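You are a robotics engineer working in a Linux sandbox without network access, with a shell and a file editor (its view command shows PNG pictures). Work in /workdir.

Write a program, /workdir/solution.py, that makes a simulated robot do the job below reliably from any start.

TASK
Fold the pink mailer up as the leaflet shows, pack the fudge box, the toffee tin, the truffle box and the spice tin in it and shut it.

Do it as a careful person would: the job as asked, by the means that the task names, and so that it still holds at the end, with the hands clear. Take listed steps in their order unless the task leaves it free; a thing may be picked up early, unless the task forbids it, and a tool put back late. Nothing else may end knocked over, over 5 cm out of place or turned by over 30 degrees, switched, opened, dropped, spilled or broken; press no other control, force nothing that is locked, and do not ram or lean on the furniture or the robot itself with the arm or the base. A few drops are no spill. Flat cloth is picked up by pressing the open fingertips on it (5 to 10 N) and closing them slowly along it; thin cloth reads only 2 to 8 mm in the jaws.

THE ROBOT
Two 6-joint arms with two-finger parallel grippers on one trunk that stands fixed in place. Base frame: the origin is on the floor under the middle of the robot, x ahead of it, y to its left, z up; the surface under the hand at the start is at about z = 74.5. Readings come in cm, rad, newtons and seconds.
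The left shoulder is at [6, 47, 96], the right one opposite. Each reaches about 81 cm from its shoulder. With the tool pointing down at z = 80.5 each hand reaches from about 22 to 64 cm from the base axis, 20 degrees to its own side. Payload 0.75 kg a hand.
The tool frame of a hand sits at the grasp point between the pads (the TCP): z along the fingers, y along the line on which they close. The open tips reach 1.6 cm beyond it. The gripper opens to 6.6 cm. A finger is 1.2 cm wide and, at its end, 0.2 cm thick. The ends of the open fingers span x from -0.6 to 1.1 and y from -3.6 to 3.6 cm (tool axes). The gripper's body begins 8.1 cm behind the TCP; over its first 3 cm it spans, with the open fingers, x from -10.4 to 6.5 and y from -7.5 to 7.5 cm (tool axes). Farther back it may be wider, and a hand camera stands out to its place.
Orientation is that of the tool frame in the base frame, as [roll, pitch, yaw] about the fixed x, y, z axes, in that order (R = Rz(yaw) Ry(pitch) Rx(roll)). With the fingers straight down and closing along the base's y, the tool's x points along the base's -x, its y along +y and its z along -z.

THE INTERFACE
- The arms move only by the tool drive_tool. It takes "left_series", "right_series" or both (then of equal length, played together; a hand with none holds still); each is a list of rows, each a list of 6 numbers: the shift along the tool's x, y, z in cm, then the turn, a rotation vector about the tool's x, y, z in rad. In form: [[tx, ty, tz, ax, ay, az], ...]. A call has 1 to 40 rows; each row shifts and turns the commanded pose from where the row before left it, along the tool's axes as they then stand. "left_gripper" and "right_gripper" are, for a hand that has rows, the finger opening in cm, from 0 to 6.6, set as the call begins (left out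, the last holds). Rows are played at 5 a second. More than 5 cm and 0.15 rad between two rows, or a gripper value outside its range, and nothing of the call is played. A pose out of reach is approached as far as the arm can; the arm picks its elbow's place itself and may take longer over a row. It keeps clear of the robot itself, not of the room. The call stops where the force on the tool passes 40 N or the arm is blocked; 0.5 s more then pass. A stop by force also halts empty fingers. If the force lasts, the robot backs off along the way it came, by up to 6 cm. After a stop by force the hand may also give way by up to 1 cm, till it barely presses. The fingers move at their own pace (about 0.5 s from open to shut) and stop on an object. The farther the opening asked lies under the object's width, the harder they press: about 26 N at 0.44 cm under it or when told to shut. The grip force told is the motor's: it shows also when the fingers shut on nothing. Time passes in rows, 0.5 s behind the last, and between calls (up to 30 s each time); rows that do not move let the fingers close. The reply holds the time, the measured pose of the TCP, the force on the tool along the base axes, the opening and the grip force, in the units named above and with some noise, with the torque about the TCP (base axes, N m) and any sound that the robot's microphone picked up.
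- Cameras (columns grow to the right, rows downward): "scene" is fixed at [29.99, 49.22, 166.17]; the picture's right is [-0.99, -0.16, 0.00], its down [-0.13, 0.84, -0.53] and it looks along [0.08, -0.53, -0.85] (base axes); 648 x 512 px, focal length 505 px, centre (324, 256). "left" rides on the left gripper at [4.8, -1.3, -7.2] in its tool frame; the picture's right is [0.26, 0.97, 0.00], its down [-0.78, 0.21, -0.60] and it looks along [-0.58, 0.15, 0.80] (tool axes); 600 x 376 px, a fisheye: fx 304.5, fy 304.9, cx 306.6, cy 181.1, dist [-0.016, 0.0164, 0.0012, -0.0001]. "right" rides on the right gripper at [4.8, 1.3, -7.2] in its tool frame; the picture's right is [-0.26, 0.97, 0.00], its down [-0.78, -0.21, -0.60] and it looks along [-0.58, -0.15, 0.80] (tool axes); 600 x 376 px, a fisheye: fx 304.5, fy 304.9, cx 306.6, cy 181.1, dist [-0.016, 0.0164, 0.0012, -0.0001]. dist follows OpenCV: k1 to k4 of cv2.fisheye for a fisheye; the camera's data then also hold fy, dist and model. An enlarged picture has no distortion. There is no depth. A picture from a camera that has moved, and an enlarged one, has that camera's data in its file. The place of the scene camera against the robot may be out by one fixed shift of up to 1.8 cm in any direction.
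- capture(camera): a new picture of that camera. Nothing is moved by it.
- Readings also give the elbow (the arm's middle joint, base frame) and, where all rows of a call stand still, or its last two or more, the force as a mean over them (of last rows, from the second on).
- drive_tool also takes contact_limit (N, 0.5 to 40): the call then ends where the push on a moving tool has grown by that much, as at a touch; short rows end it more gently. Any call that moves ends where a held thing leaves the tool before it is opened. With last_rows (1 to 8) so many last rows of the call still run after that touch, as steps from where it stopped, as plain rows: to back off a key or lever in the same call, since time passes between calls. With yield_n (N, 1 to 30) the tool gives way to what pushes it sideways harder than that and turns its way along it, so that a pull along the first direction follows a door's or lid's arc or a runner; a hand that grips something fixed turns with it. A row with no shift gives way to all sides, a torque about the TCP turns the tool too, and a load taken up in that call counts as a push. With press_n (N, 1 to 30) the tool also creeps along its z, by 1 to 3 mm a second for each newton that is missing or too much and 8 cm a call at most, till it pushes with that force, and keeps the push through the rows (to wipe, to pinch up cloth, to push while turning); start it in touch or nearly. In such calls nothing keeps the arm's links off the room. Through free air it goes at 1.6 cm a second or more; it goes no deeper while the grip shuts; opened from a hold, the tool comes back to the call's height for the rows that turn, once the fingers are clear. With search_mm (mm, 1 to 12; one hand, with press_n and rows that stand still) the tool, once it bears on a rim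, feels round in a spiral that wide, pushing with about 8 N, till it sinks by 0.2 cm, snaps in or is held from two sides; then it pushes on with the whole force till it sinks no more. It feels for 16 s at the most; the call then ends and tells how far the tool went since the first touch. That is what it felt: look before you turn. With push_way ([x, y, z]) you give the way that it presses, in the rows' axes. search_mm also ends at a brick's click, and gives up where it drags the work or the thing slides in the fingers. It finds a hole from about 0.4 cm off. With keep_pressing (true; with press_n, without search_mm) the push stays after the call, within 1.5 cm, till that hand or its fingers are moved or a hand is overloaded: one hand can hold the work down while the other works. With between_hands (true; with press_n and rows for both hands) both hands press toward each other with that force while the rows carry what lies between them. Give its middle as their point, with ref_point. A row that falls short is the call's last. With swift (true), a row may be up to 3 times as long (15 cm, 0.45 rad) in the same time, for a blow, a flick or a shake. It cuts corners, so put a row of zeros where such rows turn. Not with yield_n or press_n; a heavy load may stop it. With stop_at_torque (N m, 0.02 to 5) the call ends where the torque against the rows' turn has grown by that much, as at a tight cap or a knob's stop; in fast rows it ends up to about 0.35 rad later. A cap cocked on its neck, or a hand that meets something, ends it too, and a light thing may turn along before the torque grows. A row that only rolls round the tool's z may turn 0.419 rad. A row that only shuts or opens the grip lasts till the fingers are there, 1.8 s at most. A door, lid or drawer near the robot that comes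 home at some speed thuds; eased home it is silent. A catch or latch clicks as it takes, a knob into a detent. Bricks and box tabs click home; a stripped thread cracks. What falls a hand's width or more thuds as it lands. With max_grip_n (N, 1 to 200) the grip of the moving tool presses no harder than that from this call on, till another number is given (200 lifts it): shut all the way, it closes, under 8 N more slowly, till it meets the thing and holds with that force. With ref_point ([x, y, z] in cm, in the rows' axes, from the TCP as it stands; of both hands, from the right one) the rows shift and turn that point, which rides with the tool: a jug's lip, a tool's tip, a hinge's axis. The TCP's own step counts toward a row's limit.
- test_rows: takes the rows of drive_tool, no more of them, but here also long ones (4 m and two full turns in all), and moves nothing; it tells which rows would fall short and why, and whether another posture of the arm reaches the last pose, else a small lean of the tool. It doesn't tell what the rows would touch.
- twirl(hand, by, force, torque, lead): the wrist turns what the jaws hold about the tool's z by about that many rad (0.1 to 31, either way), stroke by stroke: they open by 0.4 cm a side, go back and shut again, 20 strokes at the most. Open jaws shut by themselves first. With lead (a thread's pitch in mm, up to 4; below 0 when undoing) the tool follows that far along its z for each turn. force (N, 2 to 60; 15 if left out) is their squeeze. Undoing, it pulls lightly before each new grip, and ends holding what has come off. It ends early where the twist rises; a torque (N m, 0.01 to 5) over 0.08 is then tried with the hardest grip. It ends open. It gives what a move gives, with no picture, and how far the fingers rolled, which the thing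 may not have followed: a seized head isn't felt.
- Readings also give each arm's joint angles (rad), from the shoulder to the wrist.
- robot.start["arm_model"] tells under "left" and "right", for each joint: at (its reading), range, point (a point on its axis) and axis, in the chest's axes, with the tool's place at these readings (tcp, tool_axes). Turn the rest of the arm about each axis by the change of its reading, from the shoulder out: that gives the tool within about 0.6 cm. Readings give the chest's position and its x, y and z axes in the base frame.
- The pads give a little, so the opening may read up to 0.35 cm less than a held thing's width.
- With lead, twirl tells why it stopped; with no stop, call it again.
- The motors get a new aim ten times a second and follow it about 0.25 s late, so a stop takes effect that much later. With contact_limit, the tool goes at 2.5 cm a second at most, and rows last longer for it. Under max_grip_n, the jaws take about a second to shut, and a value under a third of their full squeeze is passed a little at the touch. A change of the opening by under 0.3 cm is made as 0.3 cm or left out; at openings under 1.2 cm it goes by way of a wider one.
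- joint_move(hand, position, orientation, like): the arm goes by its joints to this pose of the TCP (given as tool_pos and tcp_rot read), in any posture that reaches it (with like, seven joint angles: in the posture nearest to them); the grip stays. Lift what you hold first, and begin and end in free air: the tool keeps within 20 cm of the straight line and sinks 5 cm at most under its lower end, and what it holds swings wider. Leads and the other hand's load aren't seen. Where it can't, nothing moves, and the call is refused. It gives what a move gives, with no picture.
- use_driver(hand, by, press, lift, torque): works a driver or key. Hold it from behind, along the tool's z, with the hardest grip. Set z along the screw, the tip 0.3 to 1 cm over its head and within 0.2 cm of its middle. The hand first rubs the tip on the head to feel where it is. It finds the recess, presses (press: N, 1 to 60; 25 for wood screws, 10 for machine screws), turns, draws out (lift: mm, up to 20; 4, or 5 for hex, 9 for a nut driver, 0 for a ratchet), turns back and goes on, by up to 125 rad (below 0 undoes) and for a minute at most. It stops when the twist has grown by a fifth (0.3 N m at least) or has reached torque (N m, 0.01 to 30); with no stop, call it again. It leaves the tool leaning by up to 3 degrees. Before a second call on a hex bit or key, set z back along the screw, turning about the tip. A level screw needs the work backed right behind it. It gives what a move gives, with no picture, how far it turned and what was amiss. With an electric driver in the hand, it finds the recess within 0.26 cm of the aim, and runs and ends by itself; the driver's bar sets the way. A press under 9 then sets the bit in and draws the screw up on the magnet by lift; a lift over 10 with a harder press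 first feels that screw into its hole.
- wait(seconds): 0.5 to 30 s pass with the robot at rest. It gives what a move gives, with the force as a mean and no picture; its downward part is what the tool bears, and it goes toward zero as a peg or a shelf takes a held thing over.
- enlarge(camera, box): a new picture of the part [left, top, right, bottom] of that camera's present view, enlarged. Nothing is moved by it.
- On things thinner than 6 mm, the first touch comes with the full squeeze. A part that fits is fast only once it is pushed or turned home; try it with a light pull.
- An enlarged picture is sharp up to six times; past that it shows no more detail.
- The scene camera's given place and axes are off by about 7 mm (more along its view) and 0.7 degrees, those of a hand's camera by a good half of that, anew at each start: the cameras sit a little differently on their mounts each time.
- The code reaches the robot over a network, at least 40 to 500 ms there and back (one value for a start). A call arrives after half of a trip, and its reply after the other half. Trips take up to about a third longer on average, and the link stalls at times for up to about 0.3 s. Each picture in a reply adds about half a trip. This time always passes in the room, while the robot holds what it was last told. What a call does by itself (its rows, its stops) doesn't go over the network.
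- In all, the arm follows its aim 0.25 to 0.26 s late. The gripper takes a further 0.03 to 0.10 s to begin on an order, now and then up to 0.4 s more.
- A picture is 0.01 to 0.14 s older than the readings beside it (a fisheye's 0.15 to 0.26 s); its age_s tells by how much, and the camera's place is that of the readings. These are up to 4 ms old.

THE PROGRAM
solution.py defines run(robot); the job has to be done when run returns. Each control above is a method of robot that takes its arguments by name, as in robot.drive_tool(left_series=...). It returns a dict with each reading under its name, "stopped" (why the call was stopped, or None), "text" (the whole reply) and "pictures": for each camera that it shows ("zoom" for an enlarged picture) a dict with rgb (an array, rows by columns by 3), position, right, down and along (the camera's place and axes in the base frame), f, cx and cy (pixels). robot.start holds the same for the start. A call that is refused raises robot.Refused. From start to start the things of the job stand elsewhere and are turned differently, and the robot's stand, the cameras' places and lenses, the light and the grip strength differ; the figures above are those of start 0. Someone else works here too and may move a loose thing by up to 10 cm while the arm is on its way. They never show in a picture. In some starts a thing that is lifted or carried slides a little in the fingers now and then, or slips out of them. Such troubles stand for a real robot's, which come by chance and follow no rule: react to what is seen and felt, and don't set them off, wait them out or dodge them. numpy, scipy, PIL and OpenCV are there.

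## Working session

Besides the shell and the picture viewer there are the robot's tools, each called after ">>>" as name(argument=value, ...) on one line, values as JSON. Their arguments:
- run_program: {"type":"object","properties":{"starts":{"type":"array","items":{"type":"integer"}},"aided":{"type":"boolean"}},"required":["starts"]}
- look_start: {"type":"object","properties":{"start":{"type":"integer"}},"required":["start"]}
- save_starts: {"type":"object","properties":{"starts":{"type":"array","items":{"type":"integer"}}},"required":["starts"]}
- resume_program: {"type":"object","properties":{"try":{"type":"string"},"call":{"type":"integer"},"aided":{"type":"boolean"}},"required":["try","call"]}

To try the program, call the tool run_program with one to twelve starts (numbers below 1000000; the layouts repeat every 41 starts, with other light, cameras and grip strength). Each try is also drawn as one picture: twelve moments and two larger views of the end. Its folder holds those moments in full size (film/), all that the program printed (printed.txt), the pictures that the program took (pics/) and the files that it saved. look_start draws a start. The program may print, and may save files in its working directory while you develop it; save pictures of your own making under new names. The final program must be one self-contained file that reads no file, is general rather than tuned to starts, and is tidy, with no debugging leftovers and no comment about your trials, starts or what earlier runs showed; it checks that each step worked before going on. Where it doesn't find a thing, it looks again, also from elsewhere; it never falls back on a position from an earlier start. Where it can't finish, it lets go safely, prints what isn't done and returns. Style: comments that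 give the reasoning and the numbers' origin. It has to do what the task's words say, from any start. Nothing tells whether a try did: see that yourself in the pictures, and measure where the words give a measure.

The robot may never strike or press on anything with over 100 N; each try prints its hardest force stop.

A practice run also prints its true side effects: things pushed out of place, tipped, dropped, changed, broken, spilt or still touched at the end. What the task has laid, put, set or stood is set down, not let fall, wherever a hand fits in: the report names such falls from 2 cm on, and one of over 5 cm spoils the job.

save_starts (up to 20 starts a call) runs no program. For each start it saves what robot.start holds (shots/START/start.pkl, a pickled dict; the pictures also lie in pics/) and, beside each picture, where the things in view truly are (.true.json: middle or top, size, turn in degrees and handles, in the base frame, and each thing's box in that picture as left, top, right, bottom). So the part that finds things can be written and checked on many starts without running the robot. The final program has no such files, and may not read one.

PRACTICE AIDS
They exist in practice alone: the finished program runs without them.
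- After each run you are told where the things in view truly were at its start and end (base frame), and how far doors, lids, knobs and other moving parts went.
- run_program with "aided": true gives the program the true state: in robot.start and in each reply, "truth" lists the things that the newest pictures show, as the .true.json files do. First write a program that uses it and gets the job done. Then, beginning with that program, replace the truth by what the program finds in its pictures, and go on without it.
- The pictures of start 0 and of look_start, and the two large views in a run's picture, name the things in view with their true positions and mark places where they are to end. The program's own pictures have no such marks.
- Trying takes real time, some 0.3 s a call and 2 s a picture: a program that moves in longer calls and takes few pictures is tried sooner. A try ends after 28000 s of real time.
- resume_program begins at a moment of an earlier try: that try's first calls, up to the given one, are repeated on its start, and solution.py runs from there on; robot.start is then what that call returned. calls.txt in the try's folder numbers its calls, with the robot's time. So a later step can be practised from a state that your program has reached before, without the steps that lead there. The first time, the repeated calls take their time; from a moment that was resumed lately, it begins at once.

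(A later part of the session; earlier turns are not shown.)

```bash
cd /workdir; cat dev/lib.py dev/model.py dev/arm.py
```

```text
import numpy as np, json, os, time, cv2, pickle
from scipy.spatial.transform import Rotation as Rot
np.set_printoptions(precision=2,suppress=True,linewidth=160)
def unit(v):
    v=np.asarray(v,float); return v/np.linalg.norm(v)
def axes(z,x=None,y=None):
    z=unit(z)
    if x is not None:
        x=unit(np.asarray(x,float)-z*np.dot(x,z)); y=np.cross(z,x)
    else:
        y=unit(np.asarray(y,float)-z*np.dot(y,z)); x=np.cross(y,z)
    return np.c_[x,y,z]
def rot(axis,deg): return Rot.from_rotvec(unit(axis)*np.radians(deg)).as_matrix()
def project(c,P):
    q=(np.atleast_2d(P)-np.array(c['position']))@np.array([c['right'],c['down'],c['along']]).T
    if c.get('model')=='fisheye':
        r=np.hypot(q[:,0],q[:,1]); th=np.arctan2(r,q[:,2]); k=c['dist']
        s=th*(1+k[0]*th**2+k[1]*th**4+k[2]*th**6+k[3]*th**8)/np.maximum(r,1e-9)
        return np.c_[c['cx']+c['f']*q[:,0]*s,c['cy']+c['fy']*q[:,1]*s]
    return np.c_[c['cx']+c['f']*q[:,0]/q[:,2],c['cy']+c['f']*q[:,1]/q[:,2]]
class Bot:
    def __init__(s,robot):
        s.robot=robot; s.r=robot.start; s.cmd={h:s.pose(h) for h in('left','right')}
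        s.scene=robot.start['pictures'].get('scene') or s.cap('scene')
    def pose(s,h): return np.array(s.r[h+'_tool_pos']),Rot.from_euler('xyz',s.r[h+'_tcp_rot']).as_matrix()
    def force(s,h): return np.array(s.r.get(h+'_mean force',s.r[h+'_wrist_force']))
    def cap(s,c):
        r=s.robot.capture(camera=c); s.truth=r.get('truth'); return r['pictures'][c]
    def zoom(s,P,rad):
        p=project(s.scene,P)[0]; w=rad*s.scene['f']/np.linalg.norm(np.array(P)-s.scene['position'])
        b=[max(0,p[0]-w*1.26),max(0,p[1]-w),min(648,p[0]+w*1.26),min(512,p[1]+w)]
        r=s.robot.enlarge(camera='scene',box=[int(x) for x in b]); s.truth=r.get('truth'); return r['pictures']['zoom']
    def drive(s,paths,grip={},step=3.,turn=.12,hold=1,**kw):
        """paths: hand -> list of (p,R) way points, the same number for each hand"""
        poses={h:[] for h in paths}; n=len(next(iter(paths.values())))
        last=dict(s.cmd)
        for i in range(n):
            k=1
            for h in paths:
                p,R=paths[h][i]; p0,R0=last[h]
                k=max(k,int(np.ceil(max(np.linalg.norm(p-p0)/step,np.linalg.norm(Rot.from_matrix(R0.T@R).as_rotvec())/turn)-1e-6)))
            for h in paths:
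                p,R=paths[h][i]; p=np.array(p,float); p0,R0=last[h]; w=Rot.from_matrix(R0.T@R).as_rotvec()
                poses[h]+=[(p0+(p-p0)*j/k,R0@Rot.from_rotvec(w*j/k).as_matrix()) for j in range(1,k+1)]
                last[h]=(p,R)
        for h in paths: poses[h]+=[poses[h][-1]]*hold
        N=len(poses[h])
        for a in range(0,N,40):
            args=dict(kw)
            for h in paths:
                rows=[]; p0,R0=s.cmd[h]
                for p,R in poses[h][a:a+40]:
                    rows.append([float(x) for x in np.r_[R0.T@(p-p0),Rot.from_matrix(R0.T@R).as_rotvec()]]); p0,R0=p,R
                args[h+'_series']=rows
                if h in grip: args[h+'_gripper']=grip[h]
            s.r=s.robot.drive_tool(**args); s.truth=s.r.get('truth')
            if 'sound' in s.r['text'] or 'hear' in s.r['text']: print('   SOUND',[l for l in s.r['text'].split('\n') if 'sound' in l or 'hear' in l])
            if s.r['stopped']:
                import re
                m=re.search(r'row (\d+)',s.r['stopped']); i=a+int(m.group(1))-1 if m else min(N,a+40)-1
                if 'changed by as much' not in s.r['stopped']: print('   STOP',s.r['stopped'])
                for h in paths:
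                    i=min(i,N-1); p,R=poses[h][i]; p0=poses[h][i-1][0] if i>a else s.cmd[h][0]
                    d=p-p0
                    if np.linalg.norm(d)>1e-6:
                        d=unit(d); p=p+d*np.dot(s.pose(h)[0]-p,d)
                    s.cmd[h]=(p,R)
                return False
            for h in paths: s.cmd[h]=poses[h][min(N,a+40)-1]
        return True
    def go(s,h,p=None,R=None,grip=None,**kw):
        p=s.cmd[h][0] if p is None else np.array(p,float); R=s.cmd[h][1] if R is None else R
        return s.drive({h:[(p,R)]},{} if grip is None else {h:grip},**kw)
    def by(s,h,d,**kw): return s.go(h,s.cmd[h][0]+np.array(d,float),**kw)
    def show(s,h,tag=''):
        p,R=s.pose(h); print(f"{tag} t={s.r['clock']} {h} p={p} err={p-s.cmd[h][0]} rerr={np.degrees(Rot.from_matrix(R@s.cmd[h][1].T).as_rotvec())} F={s.force(h)} open={s.r[h+'_opening']}")
    def angles(s):
        o=[]
        for t in s.truth or []:
            if t['name']=='pink mailer': o.append(f"[{t['centre']} yaw {t['yaw']} tilt {t['tilt']}]")
            elif 'now' in t and abs(t['now'])>.5: o.append(''.join(w[0] for w in t['name'].split()[2:]).upper()+f"={t['now']}")
        return ' '.join(o)
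def mailer(truth):
    t=[t for t in truth if t['name']=='pink mailer'][0]
    return np.array([t['centre'][0],t['centre'][1],74.5]),rot([0,0,1],t['yaw']+90)
TIP=np.array([0.25,0,1.6])
DOWN=np.diag([-1.,1,-1])
X,Y,Z=np.eye(3)
class Chain:
    def __init__(s,m,chest):
        s.q0=np.array(m['at']); s.pt=np.array(m['point'])+chest; s.ax=np.array(m['axis']); s.tcp=np.array(m['tcp'])+chest
        u,_,vt=np.linalg.svd(np.array(m['tool_axes']).T); s.R0=u@vt; s.use=[0,1,3,4,5,6]; s.range=np.array(m['range'])[s.use]
    def fk(s,q):
        R=np.eye(3); t=np.zeros(3); P=[];A=[]
        for k,j in enumerate(s.use):
            P.append(R@s.pt[j]+t); A.append(R@unit(s.ax[j]))
            Q=Rot.from_rotvec(unit(s.ax[j])*(q[k]-s.q0[j])).as_matrix()
            t=t+R@(s.pt[j]-Q@s.pt[j]); R=R@Q
        p=R@s.tcp+t; A=np.array(A); P=np.array(P)
        return p,R@s.R0,np.r_[np.cross(A,p-P).T,A.T]
    def ik(s,p,R,q):
        q=np.array(q,float)
        for i in range(40):
            p1,R1,J=s.fk(q); e=np.r_[p-p1,20*Rot.from_matrix(R@R1.T).as_rotvec()]; J[3:]*=20
            if np.abs(e).max()<1e-3: break
            d=np.linalg.solve(J.T@J+.05*np.eye(6),J.T@e); q=np.clip(q+d/max(1,np.abs(d).max()/.4),s.range[:,0],s.range[:,1])
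        return q,np.linalg.norm(e)
from lib import *
from scipy.ndimage import map_coordinates
T=0.3
def mirror(poly): return [(u,-v) for u,v in poly[::-1]]
def both(half): return half+mirror(half)
EAR=[(6.0,9.0),(11.27,9.0),(11.09,11.77),(9.69,14.23),(6.4,14.23),(6.0,13.83)]
LEFT={ # name: parent, hinge point (u,v), outward direction (u,v), outline, hinge edges omitted by rule
 'OW':('base',(0,9.3),(0,1),[(-5.65,9.3),(5.65,9.3),(5.82,9.9),(5.82,15.1),(-5.82,15.1),(-5.82,9.9)]),
 'WT':('OW',(0,15.1),(0,1),[(-5.4,15.1),(5.4,15.1),(5.37,15.8),(-5.37,15.8)]),
 'IW':('WT',(0,15.8),(0,1),[(-5.37,15.8),(5.37,15.8),(5.08,21.35),(4.0,21.35),(2.0,21.35),(-2.0,21.35),(-4.0,21.35),(-5.08,21.35)]),
 'BE':('BW',(0,9.0),(0,1),EAR),
 'FE':('FW',(0,9.0),(0,1),[(-u,v) for u,v in EAR[::-1]]),
 'WG':('LID',(0,8.15),(0,1),[(11.75,8.15),(21.75,8.15),(20.08,13.05),(16.4,13.05),(15.0,12.25),(13.8,11.4),(12.9,10.57),(12.25,9.75),(11.85,8.93)]),
}
PANELS={'base':(None,None,None,both([(5.65,9.3),(-5.65,9.3)])),
 'FW':('base',(-5.65,0),(-1,0),both([(-5.65,9.0),(-11.48,9.0),(-11.48,1.05),(-10.74,.74),(-10.43,.01)])),
 'BW':('base',(5.65,0),(1,0),both([(11.5,9.0),(5.65,9.0)])),
 'LID':('BW',(11.5,0),(1,0),both([(22.42,8.15),(11.5,8.15)])),
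 'TF':('LID',(22.42,0),(1,0),both([(27.65,5.6),(27.48,6.4),(27.0,7.1),(26.3,7.57),(25.5,7.73),(22.42,7.73)]))}
for side,sg in(('L',1),('R',-1)):
    for n,(par,hp,d,poly) in LEFT.items():
        PANELS[side+n]=(side+par if par in LEFT else par,(hp[0],sg*hp[1]),(d[0],sg*d[1]),poly if sg>0 else mirror(poly))
SLOTS=[[(a*1.8,b*8.42),(a*4.16,b*8.42),(a*4.16,b*8.89),(a*1.8,b*8.89)] for a in(1,-1) for b in(1,-1)]
NAMES=list(PANELS)
def inside(poly,pts):
    poly=np.asarray(poly); a=poly[None]; b=np.roll(poly,-1,0)[None]; x=pts[:,:1]; y=pts[:,1:2]
    with np.errstate(divide='ignore',invalid='ignore'):
        hit=((a[...,1]>y)!=(b[...,1]>y))&(x<a[...,0]+(y-a[...,1])*(b[...,0]-a[...,0])/(b[...,1]-a[...,1]))
    return hit.sum(1)%2==1
def frames(ang):
    F={'base':(np.eye(3),np.zeros(3))}
    for n in NAMES[1:]:
        par,hp,d,_=PANELS[n]; Q=rot([d[1],-d[0],0],ang.get(n,0.)); h=np.array([hp[0],hp[1],T/2]); R,t=F[par]
        F[n]=(R@Q,t+R@(h-Q@h))
    return F
def edge_samples(step=.35):
    S=[]
    for k,n in enumerate(NAMES):
        polys=[(PANELS[n][3],1)]+([(s,-1) for s in SLOTS] if n=='base' else [])
        for poly,sg in polys:
            p=np.array(poly,float); q=np.roll(p,-1,0); sg*=np.sign((p[:,0]*q[:,1]-p[:,1]*q[:,0]).sum())
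            for a,b in zip(p,q):
                L=np.linalg.norm(b-a); t=(b-a)/L; o=sg*np.array([t[1],-t[0]])
                if L<.4: continue
                m=max(1,int(L/step))
                for s in (np.arange(m)+.5)/m:
                    x=a+(b-a)*s
                    if n[1:]=='IW' and abs(x[1])>21.3 and 1.9<abs(x[0])<4.1: continue
                    hinge=any(inside(PANELS[j][3],(x+.05*o)[None])[0] for j in NAMES if j!=n)
                    if not hinge: S.append([k,*x,*t,*o])
    return np.array(S)
EDGE=edge_samples()
def edges3d(ang,eye,F=None,sel=None):
    """outline of the face that each panel shows to the eye: points, tangents, outward directions"""
    F=F or frames(ang); E=EDGE if sel is None else EDGE[sel]; k=E[:,0].astype(int)
    R=np.array([F[n][0] for n in NAMES]); t=np.array([F[n][1] for n in NAMES])
    h=np.einsum('ki,ki->k',eye-t,R[:,:,2])
    loc=np.c_[E[:,1:3],np.where(h>T/2,T,0)[k]]
    P=np.einsum('nij,nj->ni',R[k],loc)+t[k]
    return P,np.einsum('nij,nj->ni',R[k][:,:,:2],E[:,3:5]),np.einsum('nij,nj->ni',R[k][:,:,:2],E[:,5:7])
def hits(F,eye,P):
    """for each panel, the share of the way from the eye to each point at which the ray meets it (inf if not)"""
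    out=np.full((len(NAMES),len(P)),np.inf)
    for k,n in enumerate(NAMES):
        R,t=F[n]; e=(eye-t)@R; q=(P-t)@R; w=T if e[2]>T/2 else 0
        with np.errstate(divide='ignore',invalid='ignore'): s=(w-e[2])/(q[:,2]-e[2])
        x=e[:2]+s[:,None]*(q[:,:2]-e[:2]); ok=(s>0)&inside(PANELS[n][3],np.nan_to_num(x))
        out[k,ok]=s[ok]
    return out
def moved(c,R,t):
    """the camera c as seen in a frame whose pose in the base frame is R, t"""
    c=dict(c); c['position']=R.T@(np.array(c['position'])-t)
    for a in('right','down','along'): c[a]=R.T@np.array(c[a])
    return c
def nudged(c,x,about):
    c=dict(c); Q=Rot.from_rotvec(x[3:6]).as_matrix(); c['position']=about+Q@(c['position']-about)+x[:3]
    for a in('right','down','along'): c[a]=Q@c[a]
    return c
def pinkness(rgb,sigma=.8):
    a=np.log(cv2.GaussianBlur(rgb.astype(np.float32),(0,0),sigma)+25); return a[...,0]+a[...,2]-2*a[...,1],a.mean(2)
def draw(c,ang,im=None,col=(0,255,0),sc=1):
    im=cv2.resize(c['rgb'][:,:,::-1],None,fx=sc,fy=sc) if im is None else im
    F=frames(ang); P,_,_=edges3d(ang,c['position'],F); H=hits(F,c['position'],P); H[EDGE[:,0].astype(int),np.arange(len(P))]=np.inf
    for p in project(c,P[H.min(0)>.995]): cv2.circle(im,(int(p[0]*sc*4-2),int(p[1]*sc*4-2)),3,col,-1,shift=2)
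    return im
def fit_flat(c,about,ranges=(40,30,20,12,8,5,3,3),ang={}):
    m,lum=pinkness(c['rgb']); Hh,Ww=m.shape; x=np.zeros(6); c0=c
    for r in ranges:
        c=nudged(c0,x,about); P,Tn,On=edges3d(ang,c['position']); p=project(c,P)
        t=project(c,P+.05*Tn)-p; n=np.c_[t[:,1],-t[:,0]]; n/=np.linalg.norm(n,axis=1)[:,None]; n*=np.sign(((project(c,P+.05*On)-p)*n).sum(1))[:,None]
        ok=(p[:,0]>3)&(p[:,0]<Ww-3)&(p[:,1]>3)&(p[:,1]<Hh-3)
        if r>8: ok&=(hits(frames(ang),c['position'],P+On*.6).min(0)==np.inf)
        s=np.arange(-r-2,r+2.1,.5); Q=p[ok,None]+s[None,:,None]*n[ok,None]-.5
        v=map_coordinates(m,[Q[...,1],Q[...,0]],order=1,mode='nearest'); l=map_coordinates(lum,[Q[...,1],Q[...,0]],order=1,mode='nearest')
        g=(v[:,:-4]-v[:,4:])*(np.minimum(l[:,:-4],np.roll(l,-6,1)[:,4:])>4.5)*(v[:,:-4]>.05); s=s[2:-2]
        k=(g*np.exp(-.5*(s/r)**2)).argmax(1); i=np.arange(len(k)); w=np.clip(g[i,k]/.1,0,1)*(g[i,k]>.03)
        kk=np.clip(k,1,len(s)-2); a,b_,d=g[i,kk-1],g[i,kk],g[i,kk+1]; off=s[kk]+.25*np.clip((a-d)/np.minimum(a-2*b_+d,-1e-6),-1,1)
        J=np.stack([((project(nudged(c0,x+1e-4*e,about),P[ok])-p[ok])*n[ok]).sum(1)/1e-4 for e in np.eye(6)],1)
        pr=np.diag(1/np.array([.7,.7,.7,.07,.07,.07])**2); dx=np.zeros(6); sg=max(.5,r/5)
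        for it in range(6):
            res=off-J@dx; ww=w/(1+(res/(sg*(3 if it<2 else 1)))**2)/sg**2/6
            dx=np.linalg.solve(J.T@(J*ww[:,None])+pr,J.T@(ww*off)-pr@x)
        x=x+dx
    return nudged(c0,x,about),x,int(((np.abs(res)<1)&(w>0)).sum()),np.median(np.abs(res[w>0]))
from model import *
import re
from scipy.spatial import cKDTree
SIDES={'left':1,'right':-1}; OTHER={'left':'right','right':'left'}
def turn_vec(R): return Rot.from_matrix(R).as_rotvec()
def lean(s,tilt,az=90,roll=0): return rot(Z,s*(90-az))@rot(X,-s*tilt)@DOWN@rot(Z,s*roll)
def tip(side=0,g=0): return np.array([.25,side*(g/2+.06),1.6])
UPPER,BEND,FORE,HAND=30.585,.196,30.,19.98
LOW=np.array([-3.05,-1.82,.03,-3.05,.12,-3.05]); HIGH=np.array([3.05,1.22,3.11,3.05,2.2,3.05])
def spin(k,a):
    R=np.zeros(np.shape(a)+(3,3)); i,j=(k+1)%3,(k+2)%3
    R[...,k,k]=1; R[...,i,i]=R[...,j,j]=np.cos(a); R[...,j,i]=np.sin(a); R[...,i,j]=-np.sin(a); return R
def shoulder(s): return np.array([6.,47*s,96.])
def fk(s,q,joints=False):
    q=np.asarray(q); A=spin(2,q[...,0]); F=A@spin(1,q[...,1]+q[...,2])
    e=shoulder(s)+UPPER*(A@spin(1,q[...,1]+BEND))[...,2]; w=e+FORE*F[...,2]
    R=F@spin(2,q[...,3])@spin(1,q[...,4])@spin(2,q[...,5]); p=w+HAND*R[...,2]
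    return (p,R,e,w) if joints else (p,R)
def ik(s,p,R):
    d=p-HAND*R[...,2]-shoulder(s); r=np.hypot(d[...,0],d[...,1]); a=np.arctan2(d[...,1],d[...,0])
    c=(r**2+d[...,2]**2-UPPER**2-FORE**2)/(2*UPPER*FORE); e=np.arccos(np.clip(c,-1,1))
    b=np.arctan2(r,d[...,2])-np.arctan2(FORE*np.sin(e),UPPER+FORE*np.cos(e))
    W=np.swapaxes(spin(2,a)@spin(1,b+e),-1,-2)@R
    return np.stack([a,b-BEND,e+BEND,np.arctan2(W[...,1,2],W[...,0,2]),np.arccos(np.clip(W[...,2,2],-1,1)),np.arctan2(W[...,2,1],-W[...,2,0])],-1)
def margin(q):
    """least distance (rad) of a joint path to a limit, the straight wrist or the stretched elbow"""
    q=np.atleast_2d(q); m=min((q-LOW).min(),(HIGH-q).min(),q[:,2].min()-BEND-.15)
    return m if len(q)<2 or np.abs(np.diff(q,axis=0)).max()<2 else -1
def hand_balls(s,g):
    B=[]
    for sg in(1,-1):
        for d,xs,y,r in((1.2,(.2,),.35,.45),(2.4,(-.45,.6),.7,.55),(3.6,(-.9,.8),1.0,.7),(5,(-1.4,1.0),1.35,.9),(6.8,(-2,0,1.6),1.7,1.05),(8.3,(-1,1),1.7,1.1)):
            B+=[(x,sg*(g/2+y),1.6-d,r) for x in xs]
    B+=[(x,y,-8.7,1.6) for x in(-.8,.8) for y in np.linspace(-6.4,6.4,7)]
    B+=[(-9.3,y,-11.3,2.3) for y in(-.8,.8)]+[(-7.6,0,-12.7,2.5),(-4.5,0,-12.2,1.6),(5.3,-1.3*s,-8,1.5),(3.3,-s,-9,1.2),(0,0,-12,3.3),(0,0,-16,3.3),(0,0,-20,3.6)]
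    return np.array(B)
def arm_balls(s,q,g):
    p,R,e,w=fk(s,np.atleast_2d(q),True); B=hand_balls(s,g); f=np.linspace(.15,1,6)[:,None]
    return np.concatenate([p[:,None]+B[:,:3]@np.swapaxes(R,1,2),w[:,None]+f*(e-w)[:,None]],1),np.r_[B[:,3],np.full(6,4.)]
def panel_grid(step=.7):
    G={}
    for n in NAMES:
        poly=np.array(PANELS[n][3]); lo,hi=poly.min(0),poly.max(0)
        g=np.stack(np.meshgrid(*[np.linspace(a+.02,b-.02,int((b-a)/step)+2) for a,b in zip(lo,hi)]),-1).reshape(-1,2); g=np.r_[g[inside(poly,g)],poly]
        G[n]=np.c_[g,np.full(len(g),T/2)]
    return G
GRID=panel_grid()
def cloud(angs,skip=()):
    return np.vstack([GRID[n]@R.T+t for a in angs for n,(R,t) in frames(a).items() if n not in skip])
def between(a,b,step,turn):
    (p0,R0),(p,R)=a,b; w=turn_vec(R0.T@R); k=int(max(np.linalg.norm(p-p0)/step,np.linalg.norm(w)/turn)+1-1e-6) or 1
    return [(p0+(p-p0)*j/k,R0@Rot.from_rotvec(w*j/k).as_matrix()) for j in range(1,k+1)]
class Arm:
    def __init__(s,name,r):
        s.name=name; s.s=SIDES[name]
        s.lo=np.array([-3.5,-8,-13,-4.5,-2,-4])*1e-3; s.hi=np.array([3.5,30,4,4.5,8,4])*1e-3
        s.read(r); s.sync(); s.dp=np.zeros(3); s.dR=np.eye(3); s.g=s.open
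    def read(s,r):
        s.q=ik(s.s,np.array(r[s.name+'_tool_pos']),Rot.from_euler('xyz',r[s.name+'_tcp_rot']).as_matrix()); s.open=r[s.name+'_opening']
        s.F=np.array(r.get(s.name+'_mean force',r[s.name+'_wrist_force']))
    def sync(s): s.qc=s.q.copy(); s.qd=s.q.copy()
    def pose(s,q=None):
        p,R=fk(s.s,s.q if q is None else q); return p+s.dp,R@s.dR
    def ik(s,p,R): return ik(s.s,p-s.dp,R@s.dR.T)
    def line(s,poses,step=3.,start=None):
        last=s.pose(s.qd) if start is None else start; L=[]
        for pose,st in zip(poses,np.broadcast_to(step,len(poses))): L+=between(last,pose,st,.11); last=pose
        return s.ik(np.array([x[0] for x in L]),np.array([x[1] for x in L]))
STIFF=np.array([160,200,200,50,150,8.])
def loaded(s,Q,F,t):
    """aims at which the tool point t, held at the postures Q, pushes with the forces F"""
    at=lambda q:(lambda p,R:p+R@t)(*fk(s,q))
    J=(at(Q[:,None]+1e-5*np.eye(6))-at(Q)[:,None])*1e3
    return Q+(J*np.broadcast_to(F,(len(Q),3))[:,None]).sum(2)/STIFF
class Rig:
    def __init__(s,robot):
        s.robot=robot; s.r=robot.start; s.A={h:Arm(h,s.r) for h in SIDES}
        s.scene=robot.start['pictures'].get('scene') or s.cap('scene'); s.truth=robot.start.get("truth"); s.ang={n:0 for n in NAMES[1:]}; s.rng=np.random.default_rng(0)
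        s.tree=None
    cap=Bot.cap; zoom=Bot.zoom
    def play(s,paths,grip={},hold=1,learn=False,raw=False,again=3,**kw):
        """paths: hand -> joint angles, one row each"""
        n=max(len(q) for q in paths.values())+hold; plan={}; runs={}
        for h,Q in paths.items():
            a=s.A[h]
            if margin(np.r_[[a.qd],Q])<-.07 or (Q[:,2]<BEND+.01).any(): raise RuntimeError(f'{h} cannot reach {Q.min(0)} {Q.max(0)}')
            q=a.qd; o=a.qc-q; L=[]; run=np.zeros(6)
            for q2 in list(Q)+[Q[-1]]*(n-len(Q)):
                d=q2-q; o=np.clip(o+12*d,-a.hi,-a.lo); run=np.where(run*d>=0,run+d,d); q=q2; L.append((q,q if raw else q+o))
            plan[h]=L; runs[h]=run
        seq={h:[] for h in paths}; prev={h:fk(s.A[h].s,s.A[h].qc) for h in paths}
        for i in range(n):
            tgt={h:fk(s.A[h].s,plan[h][i][1]) for h in paths}
            k=max(len(between(prev[h],tgt[h],4.9,.148)) for h in paths)
            for h in paths:
                (p0,R0),(p,R)=prev[h],tgt[h]; w=turn_vec(R0.T@R)
                for j in range(1,k+1):
                    pj,Rj=p0+(p-p0)*j/k,R0@Rot.from_rotvec(w*j/k).as_matrix(); pp,Rp=prev[h]
                    seq[h].append(([float(x) for x in np.r_[Rp.T@(pj-pp),turn_vec(Rp.T@Rj)]],plan[h][i],i)); prev[h]=(pj,Rj)
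        N=len(seq[h])
        for a0 in range(0,N,40):
            args=dict(kw)
            for h in paths:
                args[h+'_series']=[x[0] for x in seq[h][a0:a0+40]]
                if h in grip: args[h+'_gripper']=s.A[h].g=grip[h]
            s.r=s.robot.drive_tool(**args)
            for a in s.A.values(): a.read(s.r)
            extra=[l for l in s.r['text'].split('\n') if not re.match(r'(stops so far|clock|left_|right_|chest|left joints|right joints)',l)]
            if extra: print('   NOTE',s.r['clock'],extra)
            for h in paths: a=s.A[h]; a.qd,a.qc=np.array(seq[h][min(N,a0+40)-1][1])
            if s.r['stopped']:
                for a in s.A.values(): a.sync()
                if 'left the tool' in s.r['stopped'] and again:
                    m=re.search(r'row (\d+)',s.r['stopped']); i=seq[h][min(N-1,a0+int(m.group(1))-1)][2]
                    return Rig.play(s,{h:Q[min(i,len(Q)-1):] for h,Q in paths.items()},grip,hold,learn,raw,again-1,**kw)
                return False
        if raw:
            for h in paths: s.A[h].qd=s.A[h].q.copy()
        if learn:
            for h in paths:
                a=s.A[h]; e=a.q-a.qc; run=runs[h]
                a.lo=np.where(run>.02,a.lo+.5*np.clip(e-a.lo,-.01,.01),a.lo); a.hi=np.where(run<-.02,a.hi+.5*np.clip(e-a.hi,-.01,.01),a.hi); a.hi=np.maximum(a.hi,a.lo); a.qd=a.q.copy()
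        return True
    def stroke(s,h,poses,step=1.,grip=None,**kw):
        return s.play({h:s.A[h].line(poses,step)},{} if grip is None else {h:grip},**kw)
    def gaps(s,h,Q,g,tree,other=True):
        """clearance (cm) at each posture: of the card, the furniture and the other arm"""
        a=s.A[h]; P,r=arm_balls(a.s,Q,g); P=P+a.dp
        d=np.minimum(tree.query(P,distance_upper_bound=12)[0],P[...,2]-74.5)
        d=np.minimum(d,np.hypot(np.maximum(P[...,0]-18.3,0),np.maximum(P[...,2]-81.4,0)))
        if other:
            o=s.A[OTHER[h]]; Po,ro=arm_balls(o.s,o.q,o.g)
            d=np.minimum(d,(np.linalg.norm(P[:,:,None]-Po[0]-o.dp,axis=3)-ro).min(2)-1)
        return (d-r).min(1)
    def joint_line(s,h,qs):
        Q=[]
        for q0,q1 in zip(qs,qs[1:]):
            f=np.linspace(0,1,41)[:,None]; L=q0+f*(q1-q0); p,R=fk(s.A[h].s,L)
            c=np.max([np.linalg.norm(np.diff(p,axis=0),axis=1)/4.2,np.linalg.norm(turn_vec(np.swapaxes(R[:-1],1,2)@R[1:]),axis=1)/.135,np.full(40,np.abs(q1-q0).max()/40/.2)],0)
            c=np.r_[0,np.cumsum(c)]; Q+=list(q0+np.interp(np.linspace(0,c[-1],int(c[-1])+2)[1:],c,f[:,0])[:,None]*(q1-q0))
        return np.array(Q)
    def route(s,h,goal,g,room=2.5):
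        a=s.A[h]; ends=np.array([a.q,goal]); e=s.gaps(h,ends,g,s.tree)-.3; pe,Re=fk(a.s,ends)
        def ok(Q):
            Q=np.r_[(Q+np.r_[[a.q],Q[:-1]])/2,Q]; p=fk(a.s,Q)[0]
            need=np.minimum(room,(e+.15*np.linalg.norm(p[:,None]-pe,axis=2)).min(1)); return (s.gaps(h,Q,g,s.tree)>=need).all()
        C=[s.joint_line(h,ends)]
        if ok(C[0]): return C[0]
        for i in range(300):
            out=[a.ik(p+a.dp-R[:,2]*s.rng.uniform(0,8)+Z*s.rng.uniform(0,8+i/15)+s.rng.normal(size=3)*i/60*[1,1,0],R@a.dR) for p,R in zip(pe,Re)]
            if min(margin(q) for q in out)>0: C.append(s.joint_line(h,[a.q]+[out[:1],out[1:],out][i%3]+[goal]))
        for Q in sorted(C[1:],key=len):
            if ok(Q): return Q
        raise RuntimeError(f'no way for {h}; ends {e}')
    def travel(s,h,pose,grip=None):
        a=s.A[h]; g=a.g if grip is None else grip; goal=a.ik(*pose)
        if margin(goal)<0: raise RuntimeError(f'{h} goal {goal}')
        return s.play({h:s.route(h,goal,max(g,a.g))},{h:g},learn=True)
SHORT={'left':'L','right':'R','outer wall':'OW','wall top':'WT','inner wall':'IW','front ear':'FE','back ear':'BE','lid wing':'WG','front wall':'FW','back wall':'BW','lid':'LID','tuck flap':'TF'}
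def short(n):
    n=n[12:]
    if n in SHORT: return SHORT[n]
    s,_,r=n.partition(' '); return SHORT.get(s,s)+SHORT.get(r,r)
class Dev(Rig):
    digits=0
    """development only: state from the truth"""
    def key(s): return f"/workdir/dev/states/{s.r['clock']}_{s.r['left_tool_pos'][0]}_{s.r['right_tool_pos'][1]}.pkl"
    def __init__(s,robot):
        s.robot=robot; s.r=robot.start
        if s.r['clock']>0:
            D='/workdir/dev/states/'; C=[pickle.load(open(D+f,'rb')) for f in os.listdir(D) if -.05<s.r['clock']-float(f.split('_')[0])<4]
            dist=lambda c:sum(np.abs(np.array(c['r'][h+'_tool_pos'])-s.r[h+'_tool_pos']).sum() for h in SIDES)+.05*(s.r['clock']-c['r']['clock'])
            c=min(C,key=dist); print('state',c['r']['clock'],round(dist(c),2)); s.__dict__.update(c); s.robot=robot; s.zoom(s.O+2*Z,20); s.absorb()
        else: Rig.__init__(s,robot); s.absorb()
    def play(s,*a,**k):
        ok=Rig.play(s,*a,**k)
        if 'Mock' not in str(type(s.robot)): pickle.dump({k:v for k,v in s.__dict__.items() if k not in('robot','tree')},open(s.key(),'wb'))
        return ok
    def absorb(s):
        for t in s.truth or []:
            if t['name']=='pink mailer': s.O,s.M=mailer([t]); s.info=f"[{t['centre']} yaw {t['yaw']+90:.0f} tilt {t['tilt']}]"
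            elif 'now' in t: s.ang[short(t['name'])]=t['now']
        s.tree=cKDTree(s.O+cloud([s.ang])@s.M.T)
    def at(s,P,R,t): return (s.O+s.M@(np.array(P,float)-R@t),s.M@R)
    def where(s,h,t): p,R=s.A[h].pose(); return s.M.T@(p+R@t-s.O)
    def on(s,n,ang,P): R,t=frames(ang)[n]; return R@np.array(P,float)+t
    def look(s,tag,h=None,t=None,cam='zoom',P=(2,0,6),rad=20,keep=False):
        if cam=='zoom': s.zoom(s.O+s.M@np.array(P,float),rad)
        else: s.cap(cam)
        O,M=s.O,s.M; s.absorb(); seen={short(t['name']) for t in s.truth or []}
        if keep: s.O,s.M=O,M
        print(tag,s.r['clock'],*((s.where(h,t),s.A[h].F.round()) if h else ()),s.info,s.angs(seen))
    show=None
    def angs(s,seen): return ' '.join(f"{k}={v:.0f}{'' if k in seen else '?'}" for k,v in s.ang.items() if (k in s.show if s.show else abs(v)>1.5))
    def press(s,spots,F=16):
        """spots: hand -> (point on the card in the mailer's frame, tool axes)"""
        t=tip()
        for h,(P,R) in spots.items(): s.travel(h,s.at(np.array(P)+2.5*Z,R,t),grip=0)
        Q={h:s.A[h].line([s.at(P,R,t)],.8) for h,(P,R) in spots.items()}
        s.play({h:np.r_[q,loaded(s.A[h].s,q[-1:],-F*Z*.5,t),loaded(s.A[h].s,q[-1:],-F*Z,t)] for h,q in Q.items()})
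        s.play({h:loaded(s.A[h].s,s.A[h].q[None],-F*Z,t) for h in Q},hold=0)
    def rise(s,*hands,by=3):
        s.play({h:s.A[h].ik(s.A[h].pose()[0]+np.outer([0,by/2,by],Z),s.A[h].pose()[1]) for h in hands},hold=0)
```

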